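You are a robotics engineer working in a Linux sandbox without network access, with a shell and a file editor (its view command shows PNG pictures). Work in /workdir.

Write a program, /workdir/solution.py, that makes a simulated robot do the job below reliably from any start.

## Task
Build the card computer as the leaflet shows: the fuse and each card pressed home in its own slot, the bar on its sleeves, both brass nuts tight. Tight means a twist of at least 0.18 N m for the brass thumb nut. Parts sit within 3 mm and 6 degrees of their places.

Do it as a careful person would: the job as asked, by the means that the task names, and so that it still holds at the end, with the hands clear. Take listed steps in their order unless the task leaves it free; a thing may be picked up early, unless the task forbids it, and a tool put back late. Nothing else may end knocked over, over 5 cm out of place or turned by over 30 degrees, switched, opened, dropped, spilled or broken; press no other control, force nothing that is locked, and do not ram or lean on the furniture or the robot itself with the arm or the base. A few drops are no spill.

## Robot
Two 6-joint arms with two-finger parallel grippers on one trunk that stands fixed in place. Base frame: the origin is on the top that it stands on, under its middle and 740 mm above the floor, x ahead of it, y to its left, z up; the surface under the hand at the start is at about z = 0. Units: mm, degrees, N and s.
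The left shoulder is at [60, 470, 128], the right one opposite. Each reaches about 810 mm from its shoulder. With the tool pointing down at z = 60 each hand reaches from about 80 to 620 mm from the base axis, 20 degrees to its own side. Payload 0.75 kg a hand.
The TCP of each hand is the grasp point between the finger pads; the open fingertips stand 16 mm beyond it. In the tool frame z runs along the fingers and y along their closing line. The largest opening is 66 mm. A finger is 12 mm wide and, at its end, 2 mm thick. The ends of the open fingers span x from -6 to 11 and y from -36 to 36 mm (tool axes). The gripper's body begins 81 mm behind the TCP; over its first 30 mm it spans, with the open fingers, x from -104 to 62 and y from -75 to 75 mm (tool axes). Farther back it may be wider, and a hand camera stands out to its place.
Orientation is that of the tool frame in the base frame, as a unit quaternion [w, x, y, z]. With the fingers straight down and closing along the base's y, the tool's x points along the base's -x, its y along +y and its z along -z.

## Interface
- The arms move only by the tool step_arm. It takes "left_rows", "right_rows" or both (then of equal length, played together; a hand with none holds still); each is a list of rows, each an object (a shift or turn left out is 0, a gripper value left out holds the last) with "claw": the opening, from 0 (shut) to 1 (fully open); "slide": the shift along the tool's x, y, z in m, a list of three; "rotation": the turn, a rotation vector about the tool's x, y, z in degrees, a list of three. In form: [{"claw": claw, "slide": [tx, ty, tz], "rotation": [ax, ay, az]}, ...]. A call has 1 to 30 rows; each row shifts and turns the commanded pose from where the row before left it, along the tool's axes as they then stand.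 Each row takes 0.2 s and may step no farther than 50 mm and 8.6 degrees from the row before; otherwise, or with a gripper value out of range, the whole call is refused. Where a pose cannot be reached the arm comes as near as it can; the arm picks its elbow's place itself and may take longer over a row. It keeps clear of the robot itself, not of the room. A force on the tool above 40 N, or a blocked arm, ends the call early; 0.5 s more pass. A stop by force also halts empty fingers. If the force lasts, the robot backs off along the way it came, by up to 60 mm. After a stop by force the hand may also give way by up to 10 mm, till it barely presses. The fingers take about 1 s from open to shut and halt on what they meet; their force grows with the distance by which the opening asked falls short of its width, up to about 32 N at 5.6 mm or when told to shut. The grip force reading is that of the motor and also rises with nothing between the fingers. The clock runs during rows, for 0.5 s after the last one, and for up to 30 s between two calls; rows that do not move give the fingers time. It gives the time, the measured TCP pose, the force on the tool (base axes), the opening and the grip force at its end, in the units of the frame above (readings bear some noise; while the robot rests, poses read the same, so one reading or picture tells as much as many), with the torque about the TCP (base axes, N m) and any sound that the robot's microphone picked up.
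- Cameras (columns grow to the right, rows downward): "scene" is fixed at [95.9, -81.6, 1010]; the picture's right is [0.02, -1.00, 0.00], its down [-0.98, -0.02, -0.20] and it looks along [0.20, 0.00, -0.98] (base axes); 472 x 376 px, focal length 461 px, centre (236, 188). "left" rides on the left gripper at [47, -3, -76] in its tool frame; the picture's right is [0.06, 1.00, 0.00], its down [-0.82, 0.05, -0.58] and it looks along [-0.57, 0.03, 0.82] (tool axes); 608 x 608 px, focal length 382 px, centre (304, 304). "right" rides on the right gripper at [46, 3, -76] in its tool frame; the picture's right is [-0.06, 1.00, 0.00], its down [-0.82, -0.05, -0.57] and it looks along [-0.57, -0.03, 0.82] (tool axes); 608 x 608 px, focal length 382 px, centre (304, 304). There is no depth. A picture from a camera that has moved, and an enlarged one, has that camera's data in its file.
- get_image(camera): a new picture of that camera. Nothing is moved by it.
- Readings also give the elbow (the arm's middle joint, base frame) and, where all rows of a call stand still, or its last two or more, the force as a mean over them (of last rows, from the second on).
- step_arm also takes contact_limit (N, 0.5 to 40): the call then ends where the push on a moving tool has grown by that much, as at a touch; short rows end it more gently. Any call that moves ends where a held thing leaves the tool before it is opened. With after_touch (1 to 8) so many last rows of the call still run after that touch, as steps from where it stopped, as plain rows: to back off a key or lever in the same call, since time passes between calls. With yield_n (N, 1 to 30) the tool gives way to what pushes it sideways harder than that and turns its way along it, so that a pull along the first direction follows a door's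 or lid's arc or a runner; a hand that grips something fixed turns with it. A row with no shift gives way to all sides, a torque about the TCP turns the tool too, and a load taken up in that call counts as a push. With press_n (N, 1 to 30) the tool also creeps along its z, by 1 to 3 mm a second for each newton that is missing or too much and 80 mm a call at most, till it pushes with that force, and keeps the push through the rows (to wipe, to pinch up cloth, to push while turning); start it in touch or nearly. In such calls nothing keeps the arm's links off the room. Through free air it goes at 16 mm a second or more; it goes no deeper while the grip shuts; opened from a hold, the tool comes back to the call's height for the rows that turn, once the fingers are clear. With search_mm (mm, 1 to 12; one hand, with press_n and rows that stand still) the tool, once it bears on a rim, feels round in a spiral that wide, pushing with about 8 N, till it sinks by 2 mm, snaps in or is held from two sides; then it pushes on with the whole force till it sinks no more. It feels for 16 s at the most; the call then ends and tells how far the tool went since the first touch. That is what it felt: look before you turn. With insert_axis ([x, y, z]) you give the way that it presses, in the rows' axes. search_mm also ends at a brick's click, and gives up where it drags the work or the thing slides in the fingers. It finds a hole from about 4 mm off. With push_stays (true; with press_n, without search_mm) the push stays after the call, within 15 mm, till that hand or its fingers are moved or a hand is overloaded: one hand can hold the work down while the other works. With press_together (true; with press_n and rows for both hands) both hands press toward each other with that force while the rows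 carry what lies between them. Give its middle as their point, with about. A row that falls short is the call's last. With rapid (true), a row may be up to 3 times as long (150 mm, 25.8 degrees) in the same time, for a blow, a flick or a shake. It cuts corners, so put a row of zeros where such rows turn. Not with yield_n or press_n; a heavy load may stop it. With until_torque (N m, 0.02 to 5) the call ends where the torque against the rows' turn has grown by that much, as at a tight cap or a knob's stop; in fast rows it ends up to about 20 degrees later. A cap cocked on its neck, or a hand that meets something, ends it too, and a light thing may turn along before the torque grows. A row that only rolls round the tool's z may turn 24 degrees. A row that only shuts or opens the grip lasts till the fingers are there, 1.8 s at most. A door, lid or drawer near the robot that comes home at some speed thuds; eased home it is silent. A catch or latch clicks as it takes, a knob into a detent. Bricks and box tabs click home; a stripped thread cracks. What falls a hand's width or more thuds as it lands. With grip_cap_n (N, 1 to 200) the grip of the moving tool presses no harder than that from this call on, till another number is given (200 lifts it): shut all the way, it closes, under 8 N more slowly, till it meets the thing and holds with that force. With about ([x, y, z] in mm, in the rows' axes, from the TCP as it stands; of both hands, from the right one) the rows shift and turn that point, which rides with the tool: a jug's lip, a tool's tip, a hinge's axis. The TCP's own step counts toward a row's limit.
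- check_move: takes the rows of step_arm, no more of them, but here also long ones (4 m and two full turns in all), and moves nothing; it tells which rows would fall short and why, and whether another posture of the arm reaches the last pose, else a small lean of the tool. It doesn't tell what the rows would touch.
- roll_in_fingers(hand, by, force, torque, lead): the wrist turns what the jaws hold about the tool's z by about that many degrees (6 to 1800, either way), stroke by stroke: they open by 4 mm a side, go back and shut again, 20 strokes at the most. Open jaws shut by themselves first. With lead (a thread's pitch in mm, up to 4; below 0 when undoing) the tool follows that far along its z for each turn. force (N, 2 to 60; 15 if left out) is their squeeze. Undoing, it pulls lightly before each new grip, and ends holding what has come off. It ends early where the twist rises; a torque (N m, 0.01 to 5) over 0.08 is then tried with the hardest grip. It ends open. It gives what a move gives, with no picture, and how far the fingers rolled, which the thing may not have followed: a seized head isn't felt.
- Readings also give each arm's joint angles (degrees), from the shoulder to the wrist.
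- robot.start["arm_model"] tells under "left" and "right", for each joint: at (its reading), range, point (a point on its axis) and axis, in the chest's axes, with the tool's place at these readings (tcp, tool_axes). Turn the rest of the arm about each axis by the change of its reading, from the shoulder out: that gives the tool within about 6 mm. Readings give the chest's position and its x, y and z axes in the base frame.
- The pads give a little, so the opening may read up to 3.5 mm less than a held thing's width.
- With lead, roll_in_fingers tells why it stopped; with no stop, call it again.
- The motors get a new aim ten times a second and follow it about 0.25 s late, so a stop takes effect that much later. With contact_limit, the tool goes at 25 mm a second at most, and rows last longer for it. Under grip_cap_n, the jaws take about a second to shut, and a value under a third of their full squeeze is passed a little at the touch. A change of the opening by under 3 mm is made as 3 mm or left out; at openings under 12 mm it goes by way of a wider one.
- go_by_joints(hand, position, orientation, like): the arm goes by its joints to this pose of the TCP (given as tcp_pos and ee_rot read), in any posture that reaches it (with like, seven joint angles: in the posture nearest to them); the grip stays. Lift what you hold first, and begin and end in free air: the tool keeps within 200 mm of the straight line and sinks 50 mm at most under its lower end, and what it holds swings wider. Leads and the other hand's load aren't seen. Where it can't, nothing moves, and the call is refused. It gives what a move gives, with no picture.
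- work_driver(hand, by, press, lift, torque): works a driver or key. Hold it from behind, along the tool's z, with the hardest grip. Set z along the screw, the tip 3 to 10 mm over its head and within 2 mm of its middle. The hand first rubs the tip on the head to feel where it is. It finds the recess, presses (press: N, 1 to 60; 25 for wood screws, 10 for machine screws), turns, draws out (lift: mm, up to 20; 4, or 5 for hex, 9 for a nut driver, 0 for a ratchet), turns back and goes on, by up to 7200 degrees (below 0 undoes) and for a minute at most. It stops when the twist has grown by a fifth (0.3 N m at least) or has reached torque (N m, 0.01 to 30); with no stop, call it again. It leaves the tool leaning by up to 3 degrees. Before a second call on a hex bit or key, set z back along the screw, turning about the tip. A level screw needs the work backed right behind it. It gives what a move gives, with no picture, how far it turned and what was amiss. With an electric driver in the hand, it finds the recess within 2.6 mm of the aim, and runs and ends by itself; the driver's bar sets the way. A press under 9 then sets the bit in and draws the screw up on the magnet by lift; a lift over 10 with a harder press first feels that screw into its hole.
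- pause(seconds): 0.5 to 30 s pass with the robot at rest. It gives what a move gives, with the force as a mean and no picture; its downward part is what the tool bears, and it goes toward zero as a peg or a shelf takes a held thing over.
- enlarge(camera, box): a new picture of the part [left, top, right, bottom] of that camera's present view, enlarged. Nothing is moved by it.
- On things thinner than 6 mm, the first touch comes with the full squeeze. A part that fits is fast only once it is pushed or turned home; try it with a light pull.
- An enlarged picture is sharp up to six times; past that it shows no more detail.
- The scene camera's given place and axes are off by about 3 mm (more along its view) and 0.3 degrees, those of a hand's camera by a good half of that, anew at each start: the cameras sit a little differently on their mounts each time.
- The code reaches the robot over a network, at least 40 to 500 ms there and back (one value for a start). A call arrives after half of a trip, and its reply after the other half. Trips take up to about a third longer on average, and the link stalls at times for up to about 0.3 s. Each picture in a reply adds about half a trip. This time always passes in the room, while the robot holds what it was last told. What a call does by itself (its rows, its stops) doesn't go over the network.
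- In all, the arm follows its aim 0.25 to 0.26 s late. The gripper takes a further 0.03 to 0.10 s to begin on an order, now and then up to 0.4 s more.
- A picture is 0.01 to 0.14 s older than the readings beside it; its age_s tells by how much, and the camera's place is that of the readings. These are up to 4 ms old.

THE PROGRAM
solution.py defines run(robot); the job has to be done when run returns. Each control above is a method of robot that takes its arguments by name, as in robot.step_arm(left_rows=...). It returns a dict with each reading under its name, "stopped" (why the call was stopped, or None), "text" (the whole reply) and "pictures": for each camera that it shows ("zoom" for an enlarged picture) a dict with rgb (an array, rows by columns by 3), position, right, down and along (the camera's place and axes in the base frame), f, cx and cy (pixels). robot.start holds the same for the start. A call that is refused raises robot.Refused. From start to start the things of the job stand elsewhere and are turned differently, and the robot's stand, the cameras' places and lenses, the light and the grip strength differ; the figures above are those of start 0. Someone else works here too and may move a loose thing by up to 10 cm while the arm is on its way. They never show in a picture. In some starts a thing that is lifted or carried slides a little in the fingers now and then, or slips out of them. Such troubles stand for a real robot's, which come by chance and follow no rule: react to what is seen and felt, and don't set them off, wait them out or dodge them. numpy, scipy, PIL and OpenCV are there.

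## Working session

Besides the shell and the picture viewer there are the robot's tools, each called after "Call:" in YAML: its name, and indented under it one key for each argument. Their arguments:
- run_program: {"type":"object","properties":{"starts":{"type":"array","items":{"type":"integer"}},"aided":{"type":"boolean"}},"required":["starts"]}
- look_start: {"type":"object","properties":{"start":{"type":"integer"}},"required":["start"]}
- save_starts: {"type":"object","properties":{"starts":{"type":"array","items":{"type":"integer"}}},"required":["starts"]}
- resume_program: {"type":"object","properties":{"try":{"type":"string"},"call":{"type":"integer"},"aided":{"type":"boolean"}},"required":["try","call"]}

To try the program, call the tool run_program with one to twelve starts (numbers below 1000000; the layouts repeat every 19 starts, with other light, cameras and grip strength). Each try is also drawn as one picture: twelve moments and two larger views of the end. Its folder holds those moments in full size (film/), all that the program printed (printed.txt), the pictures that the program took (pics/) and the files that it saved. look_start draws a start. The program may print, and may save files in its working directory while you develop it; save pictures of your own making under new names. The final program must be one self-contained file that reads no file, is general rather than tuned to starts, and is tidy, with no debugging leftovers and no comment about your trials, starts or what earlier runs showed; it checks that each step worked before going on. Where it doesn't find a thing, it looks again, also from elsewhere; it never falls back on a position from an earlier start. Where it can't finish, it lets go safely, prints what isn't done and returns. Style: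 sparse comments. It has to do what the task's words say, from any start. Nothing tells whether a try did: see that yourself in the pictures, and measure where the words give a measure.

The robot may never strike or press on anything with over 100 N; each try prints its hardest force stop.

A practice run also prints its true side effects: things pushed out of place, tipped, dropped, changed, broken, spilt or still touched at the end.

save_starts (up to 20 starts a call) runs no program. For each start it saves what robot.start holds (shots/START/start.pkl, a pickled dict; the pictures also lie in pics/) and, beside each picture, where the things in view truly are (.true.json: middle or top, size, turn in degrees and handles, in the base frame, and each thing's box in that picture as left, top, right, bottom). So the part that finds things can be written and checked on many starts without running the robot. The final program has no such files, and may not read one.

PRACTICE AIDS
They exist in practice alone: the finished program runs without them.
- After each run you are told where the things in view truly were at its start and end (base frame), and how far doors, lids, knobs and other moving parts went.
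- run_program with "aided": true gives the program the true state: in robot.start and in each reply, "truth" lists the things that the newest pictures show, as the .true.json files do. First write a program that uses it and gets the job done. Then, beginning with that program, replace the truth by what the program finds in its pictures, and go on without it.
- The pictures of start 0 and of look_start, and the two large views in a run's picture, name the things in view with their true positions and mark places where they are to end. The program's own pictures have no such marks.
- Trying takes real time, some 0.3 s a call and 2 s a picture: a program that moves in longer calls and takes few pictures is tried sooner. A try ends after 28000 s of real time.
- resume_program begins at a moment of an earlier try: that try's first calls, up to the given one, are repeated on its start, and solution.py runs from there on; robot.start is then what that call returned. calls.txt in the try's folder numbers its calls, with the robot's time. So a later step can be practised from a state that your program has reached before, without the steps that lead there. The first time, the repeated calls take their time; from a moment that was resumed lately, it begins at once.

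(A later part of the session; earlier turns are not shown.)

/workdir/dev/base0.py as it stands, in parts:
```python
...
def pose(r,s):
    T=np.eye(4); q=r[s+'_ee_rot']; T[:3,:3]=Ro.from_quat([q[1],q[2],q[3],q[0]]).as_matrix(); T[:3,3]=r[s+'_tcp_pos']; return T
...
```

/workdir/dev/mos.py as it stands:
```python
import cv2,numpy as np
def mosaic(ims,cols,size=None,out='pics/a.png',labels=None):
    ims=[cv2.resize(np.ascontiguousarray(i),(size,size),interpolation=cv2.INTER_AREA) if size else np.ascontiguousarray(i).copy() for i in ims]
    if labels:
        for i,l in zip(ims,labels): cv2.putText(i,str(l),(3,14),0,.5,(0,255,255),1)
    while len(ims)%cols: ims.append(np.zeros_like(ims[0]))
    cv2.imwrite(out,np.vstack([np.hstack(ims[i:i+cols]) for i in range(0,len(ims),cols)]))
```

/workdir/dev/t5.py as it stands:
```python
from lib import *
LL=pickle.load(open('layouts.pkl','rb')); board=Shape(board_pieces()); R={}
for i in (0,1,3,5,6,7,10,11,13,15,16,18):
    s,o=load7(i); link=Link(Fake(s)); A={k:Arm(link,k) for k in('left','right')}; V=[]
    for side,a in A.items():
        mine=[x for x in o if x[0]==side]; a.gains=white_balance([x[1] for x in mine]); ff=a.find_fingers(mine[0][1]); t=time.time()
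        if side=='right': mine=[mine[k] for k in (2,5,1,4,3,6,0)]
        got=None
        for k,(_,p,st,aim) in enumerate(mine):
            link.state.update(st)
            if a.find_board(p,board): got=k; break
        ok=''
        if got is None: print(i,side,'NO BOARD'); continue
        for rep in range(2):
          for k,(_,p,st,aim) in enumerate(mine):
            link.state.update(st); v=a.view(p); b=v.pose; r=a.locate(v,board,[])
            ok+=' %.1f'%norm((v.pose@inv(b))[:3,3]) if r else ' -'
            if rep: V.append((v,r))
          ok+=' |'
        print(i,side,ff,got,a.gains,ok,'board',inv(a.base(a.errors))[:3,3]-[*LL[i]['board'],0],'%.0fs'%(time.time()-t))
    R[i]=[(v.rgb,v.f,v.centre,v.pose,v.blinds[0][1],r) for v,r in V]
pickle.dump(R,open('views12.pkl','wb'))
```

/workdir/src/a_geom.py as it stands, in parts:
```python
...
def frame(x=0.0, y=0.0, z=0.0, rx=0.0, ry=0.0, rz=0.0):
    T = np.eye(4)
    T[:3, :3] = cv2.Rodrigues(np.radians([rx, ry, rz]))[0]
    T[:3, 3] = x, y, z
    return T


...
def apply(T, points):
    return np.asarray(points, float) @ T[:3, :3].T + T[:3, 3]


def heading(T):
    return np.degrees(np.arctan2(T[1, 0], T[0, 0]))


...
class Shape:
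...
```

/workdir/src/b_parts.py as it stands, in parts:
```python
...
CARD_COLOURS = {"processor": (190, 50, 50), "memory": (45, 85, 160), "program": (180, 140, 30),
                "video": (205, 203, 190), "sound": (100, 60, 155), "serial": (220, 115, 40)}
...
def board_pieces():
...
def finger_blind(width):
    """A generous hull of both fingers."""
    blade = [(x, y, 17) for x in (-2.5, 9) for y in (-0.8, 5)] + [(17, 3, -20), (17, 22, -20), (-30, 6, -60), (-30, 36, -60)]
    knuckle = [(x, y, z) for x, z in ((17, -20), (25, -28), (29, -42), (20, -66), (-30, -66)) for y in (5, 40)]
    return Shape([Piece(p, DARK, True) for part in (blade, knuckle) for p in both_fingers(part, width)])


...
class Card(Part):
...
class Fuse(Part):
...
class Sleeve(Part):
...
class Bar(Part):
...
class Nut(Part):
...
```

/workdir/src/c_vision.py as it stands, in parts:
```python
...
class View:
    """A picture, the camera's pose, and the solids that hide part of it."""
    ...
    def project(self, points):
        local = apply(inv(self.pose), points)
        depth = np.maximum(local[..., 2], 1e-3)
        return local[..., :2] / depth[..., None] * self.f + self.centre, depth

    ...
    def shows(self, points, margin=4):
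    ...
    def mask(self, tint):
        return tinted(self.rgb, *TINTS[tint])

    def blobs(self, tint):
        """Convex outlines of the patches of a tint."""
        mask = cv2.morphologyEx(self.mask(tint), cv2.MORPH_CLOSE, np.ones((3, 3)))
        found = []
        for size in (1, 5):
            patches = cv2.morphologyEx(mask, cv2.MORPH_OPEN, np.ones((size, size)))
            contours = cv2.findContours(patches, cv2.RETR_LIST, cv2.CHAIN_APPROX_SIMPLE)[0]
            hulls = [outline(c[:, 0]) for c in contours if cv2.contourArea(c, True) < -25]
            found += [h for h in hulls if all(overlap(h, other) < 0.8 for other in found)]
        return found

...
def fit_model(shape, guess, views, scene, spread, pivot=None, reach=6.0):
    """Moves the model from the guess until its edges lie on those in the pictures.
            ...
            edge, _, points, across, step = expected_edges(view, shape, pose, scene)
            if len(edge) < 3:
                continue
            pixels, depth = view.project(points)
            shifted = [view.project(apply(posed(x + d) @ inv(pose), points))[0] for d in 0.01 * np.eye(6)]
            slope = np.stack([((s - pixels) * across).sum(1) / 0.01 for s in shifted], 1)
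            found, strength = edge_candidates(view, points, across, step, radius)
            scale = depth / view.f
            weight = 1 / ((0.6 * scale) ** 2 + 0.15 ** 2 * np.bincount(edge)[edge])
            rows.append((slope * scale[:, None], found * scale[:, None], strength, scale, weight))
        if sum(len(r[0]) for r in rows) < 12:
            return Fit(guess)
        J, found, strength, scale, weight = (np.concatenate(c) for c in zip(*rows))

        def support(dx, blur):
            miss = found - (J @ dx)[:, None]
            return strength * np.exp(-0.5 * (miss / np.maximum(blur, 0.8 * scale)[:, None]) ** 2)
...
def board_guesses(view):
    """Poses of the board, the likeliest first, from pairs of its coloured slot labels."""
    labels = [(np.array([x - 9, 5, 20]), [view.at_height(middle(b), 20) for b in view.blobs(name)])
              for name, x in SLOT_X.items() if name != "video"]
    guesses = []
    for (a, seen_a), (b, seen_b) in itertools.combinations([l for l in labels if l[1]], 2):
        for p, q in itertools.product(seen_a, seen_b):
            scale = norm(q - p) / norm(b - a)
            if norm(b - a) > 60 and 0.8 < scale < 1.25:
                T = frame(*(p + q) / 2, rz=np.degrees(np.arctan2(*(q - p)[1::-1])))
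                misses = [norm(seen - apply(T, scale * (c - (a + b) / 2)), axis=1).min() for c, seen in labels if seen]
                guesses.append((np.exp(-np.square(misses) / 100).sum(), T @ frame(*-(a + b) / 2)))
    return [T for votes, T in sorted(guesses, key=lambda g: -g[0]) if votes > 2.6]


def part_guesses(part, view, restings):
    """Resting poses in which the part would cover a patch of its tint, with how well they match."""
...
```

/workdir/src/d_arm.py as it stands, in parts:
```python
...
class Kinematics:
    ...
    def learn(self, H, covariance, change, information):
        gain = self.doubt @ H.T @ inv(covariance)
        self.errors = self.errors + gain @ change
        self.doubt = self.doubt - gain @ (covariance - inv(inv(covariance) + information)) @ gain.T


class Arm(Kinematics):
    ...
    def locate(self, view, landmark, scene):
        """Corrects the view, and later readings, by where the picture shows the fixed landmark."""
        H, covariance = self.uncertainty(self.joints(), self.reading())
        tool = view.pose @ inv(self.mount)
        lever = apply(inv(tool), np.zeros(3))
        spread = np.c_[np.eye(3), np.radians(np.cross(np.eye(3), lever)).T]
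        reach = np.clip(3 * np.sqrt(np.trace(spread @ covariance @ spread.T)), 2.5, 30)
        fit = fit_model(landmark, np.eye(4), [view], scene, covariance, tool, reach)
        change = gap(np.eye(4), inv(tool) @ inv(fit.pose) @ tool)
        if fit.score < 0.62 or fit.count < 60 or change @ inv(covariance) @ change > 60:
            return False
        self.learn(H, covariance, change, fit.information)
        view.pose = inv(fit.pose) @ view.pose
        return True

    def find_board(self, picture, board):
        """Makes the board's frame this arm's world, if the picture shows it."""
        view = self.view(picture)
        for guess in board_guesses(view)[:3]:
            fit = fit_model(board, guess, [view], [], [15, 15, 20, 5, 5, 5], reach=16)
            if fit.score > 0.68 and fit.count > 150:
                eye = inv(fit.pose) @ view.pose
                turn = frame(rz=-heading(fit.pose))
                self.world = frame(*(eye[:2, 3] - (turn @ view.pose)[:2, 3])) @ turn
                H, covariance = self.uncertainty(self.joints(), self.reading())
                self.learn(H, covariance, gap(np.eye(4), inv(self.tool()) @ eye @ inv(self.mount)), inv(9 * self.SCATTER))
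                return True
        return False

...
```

View /workdir/pics/a.png

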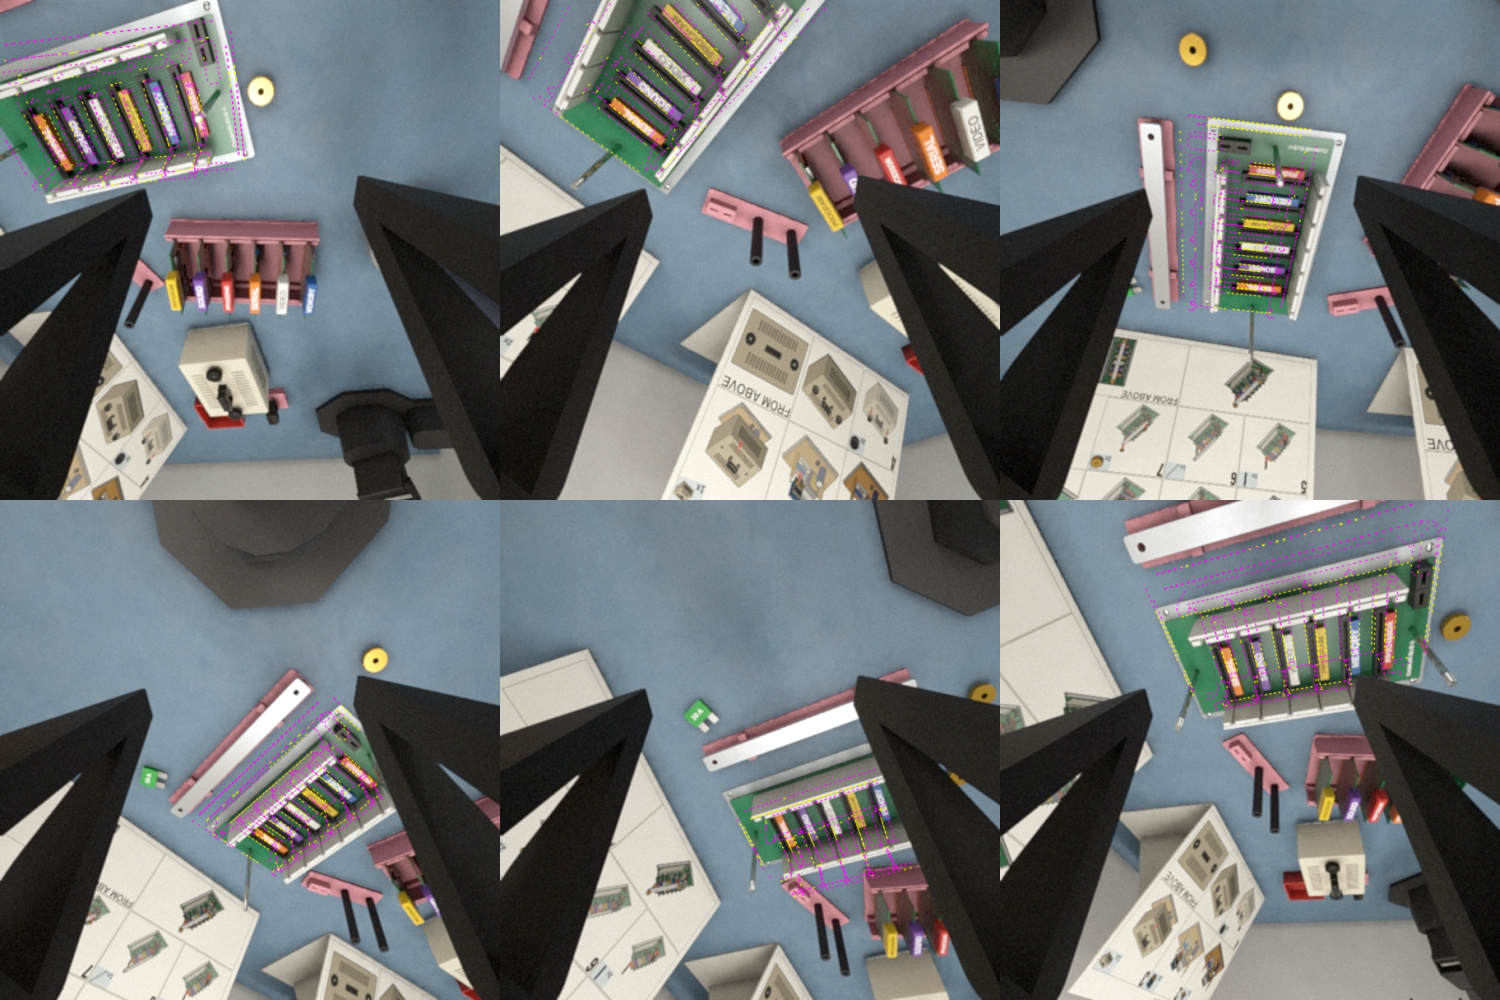

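```bash
cd /workdir; python3 - <<'E'
s=open('src/c_vision.py').read()
s=s.replace('''        mask = cv2.morphologyEx(self.mask(tint), cv2.MORPH_CLOSE, np.ones((3, 3)))
        found = []
        for size in (1, 5):
            patches = cv2.morphologyEx(mask, cv2.MORPH_OPEN, np.ones((size, size)))
''','''        mask, found = self.mask(tint), []
        for closing, opening in ((3, 1), (3, 5), (11, 3)):
            patches = cv2.morphologyEx(mask, cv2.MORPH_CLOSE, np.ones((closing, closing)))
            patches = cv2.morphologyEx(patches, cv2.MORPH_OPEN, np.ones((opening, opening)))
''')
s=s.replace("weight = 1 / ((0.6 * scale) ** 2 + 0.15 ** 2 * np.bincount(edge)[edge])","weight = 1 / ((0.6 * scale) ** 2 + (0.12 ** 2 + (0.35 * scale) ** 2) * np.bincount(edge)[edge])")
s=s.replace("return [T for votes, T in sorted(guesses, key=lambda g: -g[0]) if votes > 2.6]","best = [T for votes, T in sorted(guesses, key=lambda g: -g[0])[:2] if votes > 2.6]\n    return [T @ frame(y=y) for T in best for y in (0, -18, 18)]")
open('src/c_vision.py','w').write(s)
s=open('src/d_arm.py').read()
s=s.replace("for guess in board_guesses(view)[:3]:","for guess in board_guesses(view):")
s=s.replace("inv(9 * self.SCATTER))","inv(100 * self.SCATTER))")
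s=s.replace("self.learn(H, covariance, change, fit.information)","self.learn(H, covariance, change, fit.information)")
open('src/d_arm.py','w').write(s)
E
cd dev; sed -i "s/,'%.0fs'%(time.time()-t))/,a.errors[6:10])/; s/a.gains,ok/ok/" t5.py; python3 t5.py
```

```text
0 left True 1  1.9 1.2 0.8 6.3 1.4 | 0.2 0.4 0.6 0.6 0.3 | board [2.86 4.04 4.72] [-0.19 -0.39  0.41 -1.38]
0 right True 0  0.1 7.6 1.2 1.6 0.9 1.6 0.8 | 0.2 0.5 0.3 0.7 0.5 0.7 0.4 | board [-8.6   6.39 -1.49] [-0.04  0.73 -4.15  1.85]
1 left True 0  0.1 0.6 2.4 1.1 - | 0.1 0.2 0.1 0.3 - | board [5.54 7.46 1.14] [0.31 0.87 0.21 1.92]
1 right True 0  0.1 2.9 0.8 0.5 0.5 0.7 0.5 | 0.3 0.4 0.1 0.2 0.3 0.3 0.3 | board [6.2  3.75 2.41] [-0.11  0.09 -0.23 -0.27]
3 left True 0  0.3 2.9 5.7 3.1 2.9 | 0.2 0.7 0.6 0.3 0.6 | board [-12.29  -2.04   7.46] [-0.19 -1.72 -0.12 -2.81]
3 right True 0  0.0 5.5 1.5 1.0 2.0 0.6 1.3 | 0.7 0.2 0.5 0.7 0.8 0.4 0.7 | board [ 2.93 -0.31 -2.24] [ 0.07 -0.49  1.17 -0.19]
5 left True 1  6.2 2.8 0.7 3.1 0.6 | 0.4 0.1 0.2 0.4 0.4 | board [ 3.13  7.17 -3.45] [0.01 0.94 0.68 1.24]
5 right True 0  0.4 16.1 1.9 1.6 0.5 1.6 0.3 | 0.8 0.3 0.7 0.4 0.1 0.6 0.2 | board [ 4.6   4.67 -0.81] [ 0.02  1.47 -1.79 -0.4 ]
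6 left True 0  0.2 4.6 0.6 1.9 1.9 | 0.1 0.3 0.2 0.3 0.3 | board [13.42  5.5   0.79] [-0.06 -0.95 -0.06 -0.86]
6 right False 1  2.2 2.7 2.5 0.4 1.2 1.6 0.9 | 0.3 0.5 0.7 0.5 0.8 0.7 0.5 | board [-5.36 11.45  1.61] [ 0.15 -0.13 -1.49 -1.82]
7 left True 0  0.1 1.3 1.6 2.8 0.7 | 0.1 0.5 0.6 0.6 0.3 | board [3.21 3.16 5.87] [-0.29 -1.33  0.42 -0.93]
7 right True 0  0.2 2.8 2.0 0.9 0.9 0.8 1.7 | 0.4 0.5 0.6 0.4 0.4 0.3 1.0 | board [ 4.58 -3.57  1.21] [ 0.25  0.36 -2.3  -4.13]
10 left True 0  0.1 5.6 2.5 - 1.7 | 0.3 0.8 0.4 - 0.7 | board [-4.34 -5.26 -0.35] [-0.2   1.86  0.21  2.21]
10 right True 1  5.7 3.7 1.9 1.5 0.7 0.7 0.7 | 0.3 0.3 0.2 0.4 0.5 0.2 0.3 | board [ 3.12 -1.6   1.63] [ 0.19  0.61  1.   -2.02]
11 left True 0  0.4 0.8 1.7 2.0 - | 0.2 0.2 0.3 0.4 - | board [-13.78  -1.33   5.49] [ 0.16 -0.29  0.16 -1.42]
11 right True 0  0.4 3.7 0.8 0.9 1.2 0.9 0.7 | 0.4 0.5 0.3 0.3 0.4 0.4 0.4 | board [ 8.5  -2.85 -1.45] [ 0.27  1.02 -0.08 -0.15]
13 left True 0  0.7 3.9 2.0 3.0 0.6 | 0.1 0.5 0.9 0.4 0.5 | board [-2.05  8.73  6.38] [-0.27 -0.21 -1.02 -0.2 ]
13 right True 0  0.1 3.5 1.2 0.8 0.3 0.8 0.7 | 0.5 0.2 0.3 0.4 0.1 0.3 0.4 | board [-0.28 -1.02  2.09] [ 0.1   0.22 -0.5   0.41]
15 left True 0  0.3 2.3 0.9 2.5 1.8 | 0.3 0.2 0.3 0.4 0.3 | board [-4.63 -0.74  5.31] [-0.31 -1.95  0.49 -1.83]
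15 right True 0  0.1 18.1 2.2 1.3 1.0 1.2 0.1 | 0.6 1.0 0.9 0.1 0.5 0.5 0.3 | board [ 3.25 -2.66  0.01] [ 0.05  1.97 -1.02  3.24]
16 left True 0  0.3 0.6 1.3 - 1.0 | 0.1 0.2 0.5 - 0.2 | board [12.95  6.87  1.96] [-0.45 -0.35  0.2   0.51]
16 right True 0  0.2 17.4 2.3 1.3 1.0 1.5 0.9 | 0.9 0.6 0.9 0.4 0.6 0.5 0.4 | board [ 9.76 -5.53  0.01] [ 0.19  1.18 -1.41 -1.96]
18 left True 0  0.4 4.4 1.2 3.6 0.7 | 0.2 0.3 0.3 0.3 0.3 | board [-11.31  -4.69   3.56] [ 0.03 -0.17  0.43 -0.12]
18 right True 1  13.9 1.6 1.2 1.7 1.0 0.6 1.0 | 0.3 0.3 0.1 0.7 0.4 0.3 0.6 | board [12.83 -8.69  2.45] [ 0.18  0.17 -2.42 -3.27]
```

```bash
cd /workdir/dev; cat >> lib.py <<'E'
def views12(i,R={}):
    if not R: R.update(pickle.load(open('/workdir/dev/views12.pkl','rb')))
    return [View(dict(rgb=rgb,f=f,cx=c[0]+.5,cy=c[1]+.5),T,[(finger_blind(66),B)]) for rgb,f,c,T,B,r in R[i]]
E
cat > t7.py <<'E'
from lib import *
LL=pickle.load(open('layouts.pkl','rb')); board=Shape(board_pieces())
parts=[(Card(n),n+' card') for n in CARD_COLOURS]+[(Fuse(),'green blade fuse'),(Sleeve(0),'spacer sleeve'),(Bar(),'holding bar'),(Nut(0),'brass thumb nut')]
out={}
for i in (0,1,3,5,6,7,10,11,13,15,16,18):
    V=views12(i); b=np.r_[LL[i]['board'],0]; t0=time.time()
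    for p,n in parts:
        tr=[np.array(t['centre'])-b for t in LL[i][n]]; mid=(p.shape.points.min(0)+p.shape.points.max(0))/2
        for k,v in enumerate(V):
            for o,T in sorted(part_guesses(p,v,p.restings),key=lambda g:-g[0])[:4]:
                if (v.pose[2,3]-T[2,3])<.6*norm(v.pose[:3,3]-T[:3,3]): continue
                f=fit_model(p.shape,T,[v],[(board,np.eye(4))],[6,6,3,2,2,6] if 'fuse' not in n else [5,5,5,8,8,8],frame(*apply(T,mid)),7)
                d=[norm(apply(f.pose,mid)-t) for t in tr]
                out.setdefault(n,[]).append((i,k,int(np.argmin(d)),min(d),o,f.score,f.count,heading(f.pose)))
    print(i,'%.0fs'%(time.time()-t0),end=' ')
pickle.dump(out,open('t7.pkl','wb')); print()
for n,a in out.items():
    a=np.array(a); ok=a[:,3]<10; print(n)
    for i in np.unique(a[:,0]):
        s=''
        for j in np.unique(a[:,2]):
            m=a[(a[:,0]==i)&ok&(a[:,2]==j)]; m=m[np.argsort(-m[:,4]*m[:,5])]
            s+='%d:%.2f/%.2f '%(len(m),*m[0,4:6]) if len(m) else 'NONE '
        m=a[(a[:,0]==i)&~ok]; m=m[np.argsort(-m[:,4]*m[:,5])]
        print(' ',int(i),s+('x%.2f/%.2f'%tuple(m[0,4:6]) if len(m) else ''),end=' |')
    print()
E
python3 t7.py
```

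```text
0 4s 1 5s 3 5s 5 5s 6 4s 7 5s 10 5s 11 4s 13 5s 15 4s 16 4s 18 4s 
processor card
  0 8:0.77/0.67 x0.42/0.38 |  1 8:0.89/0.63 x0.37/0.61 |  3 9:0.89/0.62 x0.43/0.47 |  5 8:0.83/0.62 x0.63/0.41 |  6 10:0.82/0.60 x0.47/0.37 |  7 9:0.84/0.77 x0.77/0.43 |  10 7:0.79/0.65 x0.44/0.38 |  11 8:0.80/0.66 x0.70/0.38 |  13 11:0.87/0.73 x0.48/0.31 |  15 6:0.83/0.60 x0.46/0.31 |  16 11:0.85/0.72 x0.50/0.32 |  18 5:0.78/0.65 x0.60/0.31 |
memory card
  0 6:0.79/0.67 x0.39/0.30 |  1 4:0.75/0.80 x0.50/0.35 |  3 6:0.75/0.77 x0.40/0.30 |  5 4:0.79/0.75 x0.56/0.45 |  6 4:0.86/0.63 x0.53/0.17 |  7 3:0.79/0.83 x0.57/0.36 |  10 7:0.82/0.74 x0.52/0.23 |  11 2:0.78/0.89 x0.40/0.00 |  13 4:0.89/0.83 x0.45/0.48 |  15 5:0.82/0.74 x0.43/0.39 |  16 7:0.78/0.62 x0.48/0.33 |  18 3:0.68/0.54  |
program card
  0 6:0.89/0.70 x0.38/0.46 |  1 8:0.89/0.72 x0.60/0.38 |  3 7:0.85/0.80 x0.40/0.37 |  5 8:0.84/0.77 x0.62/0.82 |  6 7:0.93/0.78 x0.51/0.33 |  7 9:0.86/0.81 x0.56/0.36 |  10 5:0.86/0.70 x0.38/0.35 |  11 10:0.82/0.83 x0.59/0.57 |  13 5:0.92/0.75 x0.44/0.34 |  15 5:0.84/0.87 x0.39/0.54 |  16 8:0.83/0.74 x0.54/0.33 |  18 8:0.86/0.74 x0.56/0.40 |
video card
  0 7:0.91/0.90 x0.78/0.56 |  1 5:0.91/0.70 x0.49/0.63 |  3 11:0.77/0.88 x0.68/0.58 |  5 3:0.84/0.80 x0.64/0.44 |  6 5:0.89/0.80 x0.80/0.48 |  7 5:0.87/0.88 x0.64/0.72 |  10 8:0.89/0.83 x0.49/0.57 |  11 5:0.82/0.86 x0.64/0.76 |  13 8:0.90/0.88 x0.76/0.49 |  15 4:0.82/0.84 x0.53/0.64 |  16 6:0.82/0.74 x0.77/0.36 |  18 2:0.85/0.61 x0.72/0.49 |
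sound card
  0 5:0.71/0.65 x0.39/0.47 |  1 8:0.80/0.62 x0.47/0.28 |  3 7:0.75/0.54 x0.43/0.44 |  5 9:0.86/0.62 x0.42/0.39 |  6 8:0.88/0.69 x0.41/0.40 |  7 9:0.81/0.63 x0.48/0.39 |  10 8:0.79/0.59 x0.43/0.35 |  11 9:0.77/0.62 x0.39/0.35 |  13 8:0.80/0.68 x0.37/0.25 |  15 5:0.80/0.57 x0.46/0.39 |  16 10:0.82/0.59 x0.44/0.34 |  18 6:0.82/0.49 x0.38/0.52 |
serial card
  0 6:0.86/0.59 x0.50/0.38 |  1 6:0.83/0.71 x0.66/0.45 |  3 6:0.86/0.62 x0.53/0.48 |  5 7:0.81/0.84 x0.35/0.45 |  6 7:0.89/0.77 x0.54/0.53 |  7 7:0.84/0.65 x0.38/0.43 |  10 7:0.92/0.63 x0.39/0.43 |  11 4:0.86/0.52 x0.61/0.38 |  13 6:0.94/0.72 x0.37/0.39 |  15 6:0.90/0.65 x0.43/0.43 |  16 11:0.79/0.77 x0.64/0.49 |  18 6:0.87/0.79 x0.41/0.44 |
green blade fuse
  0 1:0.37/0.00 x0.87/0.83 |  1 10:0.75/0.97 x0.69/0.61 |  3 NONE x0.76/0.60 |  5 5:0.76/0.89 x0.85/0.86 |  6 NONE x0.76/0.62 |  7 4:0.73/0.95 x0.57/0.41 |  10 8:0.86/0.88 x0.80/0.52 |  11 NONE x0.77/0.79 |  13 6:0.78/0.94 x0.76/0.00 |  15 1:0.81/0.58 x0.79/0.54 |  16 2:0.71/0.87 x0.74/0.65 |  18 2:0.75/0.97 x0.47/0.59 |
spacer sleeve
  0 2:0.83/1.00 2:0.80/1.00 x0.66/1.00 |  1 3:0.78/0.90 6:0.78/1.00 x0.74/0.85 |  3 1:0.78/1.00 2:0.74/0.95 x0.76/1.00 |  5 7:0.75/1.00 6:0.75/1.00 x0.69/0.52 |  6 3:0.73/1.00 2:0.77/1.00 x0.72/1.00 |  7 5:0.77/1.00 4:0.77/0.98 x0.73/0.55 |  10 2:0.76/1.00 3:0.72/0.96 x0.72/1.00 |  11 5:0.70/0.98 6:0.70/1.00 x0.57/0.94 |  13 3:0.75/1.00 4:0.78/1.00 x0.71/1.00 |  15 1:0.71/1.00 1:0.69/1.00 x0.77/1.00 |  16 6:0.74/1.00 3:0.76/1.00 x0.69/1.00 |  18 6:0.81/1.00 7:0.75/1.00 x0.48/0.77 |
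holding bar
  0 2:0.85/0.96 x0.89/0.94 |  1 1:0.60/1.00 x0.82/0.94 |  3 3:0.89/1.00 x0.83/1.00 |  5 1:0.71/1.00 x0.86/0.95 |  6 1:0.71/1.00 x0.87/0.96 |  7 NONE x0.84/0.99 |  10 3:0.88/1.00 x0.86/0.94 |  11 NONE x0.75/0.86 |  13 2:0.76/1.00 x0.81/0.93 |  15 2:0.91/1.00 x0.86/0.96 |  16 NONE x0.88/1.00 |  18 3:0.90/1.00 x0.83/1.00 |
brass thumb nut
  0 4:0.92/1.00 5:0.90/1.00 x0.59/0.34 |  1 4:0.94/1.00 3:0.95/1.00 x0.43/0.30 |  3 5:0.85/1.00 5:0.92/1.00 x0.61/0.50 |  5 1:0.89/1.00 4:0.96/0.97 x0.74/0.37 |  6 5:0.97/0.83 5:0.91/1.00 x0.62/0.43 |  7 4:0.86/0.97 4:0.93/1.00 x0.55/0.39 |  10 3:0.93/1.00 6:0.90/1.00 x0.64/0.50 |  11 4:0.94/0.94 5:0.82/0.95 x0.59/0.27 |  13 4:0.92/1.00 3:0.95/0.94 x0.77/0.81 |  15 5:0.86/1.00 5:0.93/1.00 x0.50/0.64 |  16 5:0.89/1.00 3:0.95/1.00 x0.45/0.31 |  18 3:0.96/1.00 3:0.96/1.00 x0.59/0.42 |
```

```bash
cd /workdir/dev; cat > t8.py <<'E'
from lib import *
LL=pickle.load(open('layouts.pkl','rb')); board=Shape(board_pieces()); out=pickle.load(open('t7.pkl','rb')); ims=[];lab=[]
def crop(v,P,r=40):
    c=v.project(P)[0]; return cv2.resize(cv2.getRectSubPix(np.ascontiguousarray(v.rgb[:,:,::-1]),(2*r,2*r),tuple(map(float,c))),(160,160))
for i in (0,3,6,11,15,16):
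    V=views12(i); b=np.r_[LL[i]['board'],0]; P=np.array(LL[i]['green blade fuse'][0]['centre'])-b
    vs=sorted([(norm(v.pose[:3,3]-P),k) for k,v in enumerate(V) if v.shows(P[None])[0]])[:4]
    for d,k in vs:
        v=V[k]; ims.append(crop(v,P)); lab.append(f'{i}/{k}'); v2=View(dict(rgb=np.dstack([v.mask('fuse')*255]*3),f=v.f,cx=304,cy=304),v.pose); ims.append(crop(v2,P)); lab.append('')
    while len(ims)%8: ims.append(0*ims[0]); lab.append('')
mosaic(ims,8,out='../pics/a.png',labels=lab)
for n in ('green blade fuse','spacer sleeve','holding bar'):
    a=np.array(out[n]); a=a[(a[:,3]>10)&(a[:,4]*a[:,5]>.6)]; print(n); print(a[:14,[0,1,3,4,5,6]])
E
python3 t8.py
```

```text
green blade fuse
[[ 0.    2.   21.07  0.87  0.83 18.  ]
 [ 5.    1.   10.8   0.85  0.86 43.  ]
 [11.    9.   15.22  0.77  0.79 28.  ]]
spacer sleeve
[[ 0.    2.   11.68  0.66  1.   18.  ]
 [ 1.    3.   11.66  0.74  0.85 26.  ]
 [ 3.    2.   11.7   0.76  1.   19.  ]
 [ 3.    2.   10.11  0.74  0.96 24.  ]
 [ 6.    2.   11.57  0.72  1.   18.  ]
 [10.    2.   10.22  0.7   0.94 18.  ]
 [10.    3.   15.71  0.72  1.   17.  ]
 [13.    3.   10.11  0.71  1.   18.  ]
 [13.    3.   11.27  0.71  0.96 24.  ]
 [15.    2.   10.28  0.78  0.91 23.  ]
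 [15.    2.   12.56  0.77  1.   19.  ]
 [15.    3.   11.11  0.73  0.85 26.  ]
 [15.    3.   10.66  0.73  0.87 23.  ]
 [16.    2.   10.56  0.69  1.   16.  ]]
holding bar
[[ 0.    0.   13.4   0.79  0.97 69.  ]
 [ 0.    1.   13.13  0.74  0.95 61.  ]
 [ 0.    5.   17.8   0.8   0.92 73.  ]
 [ 0.    6.   12.99  0.89  0.94 87.  ]
 [ 0.    7.   16.11  0.75  0.96 78.  ]
 [ 0.    9.   13.06  0.84  0.94 68.  ]
 [ 0.   10.   15.52  0.71  0.95 74.  ]
 [ 1.    0.   11.77  0.65  0.96 57.  ]
 [ 1.    5.   18.87  0.75  0.9  81.  ]
 [ 1.    5.   15.46  0.68  0.95 79.  ]
 [ 1.    6.   15.5   0.83  0.91 88.  ]
 [ 1.    8.   21.62  0.73  0.93 72.  ]
 [ 1.    9.   16.18  0.82  0.94 79.  ]
 [ 1.   10.   17.39  0.75  0.94 82.  ]]
```

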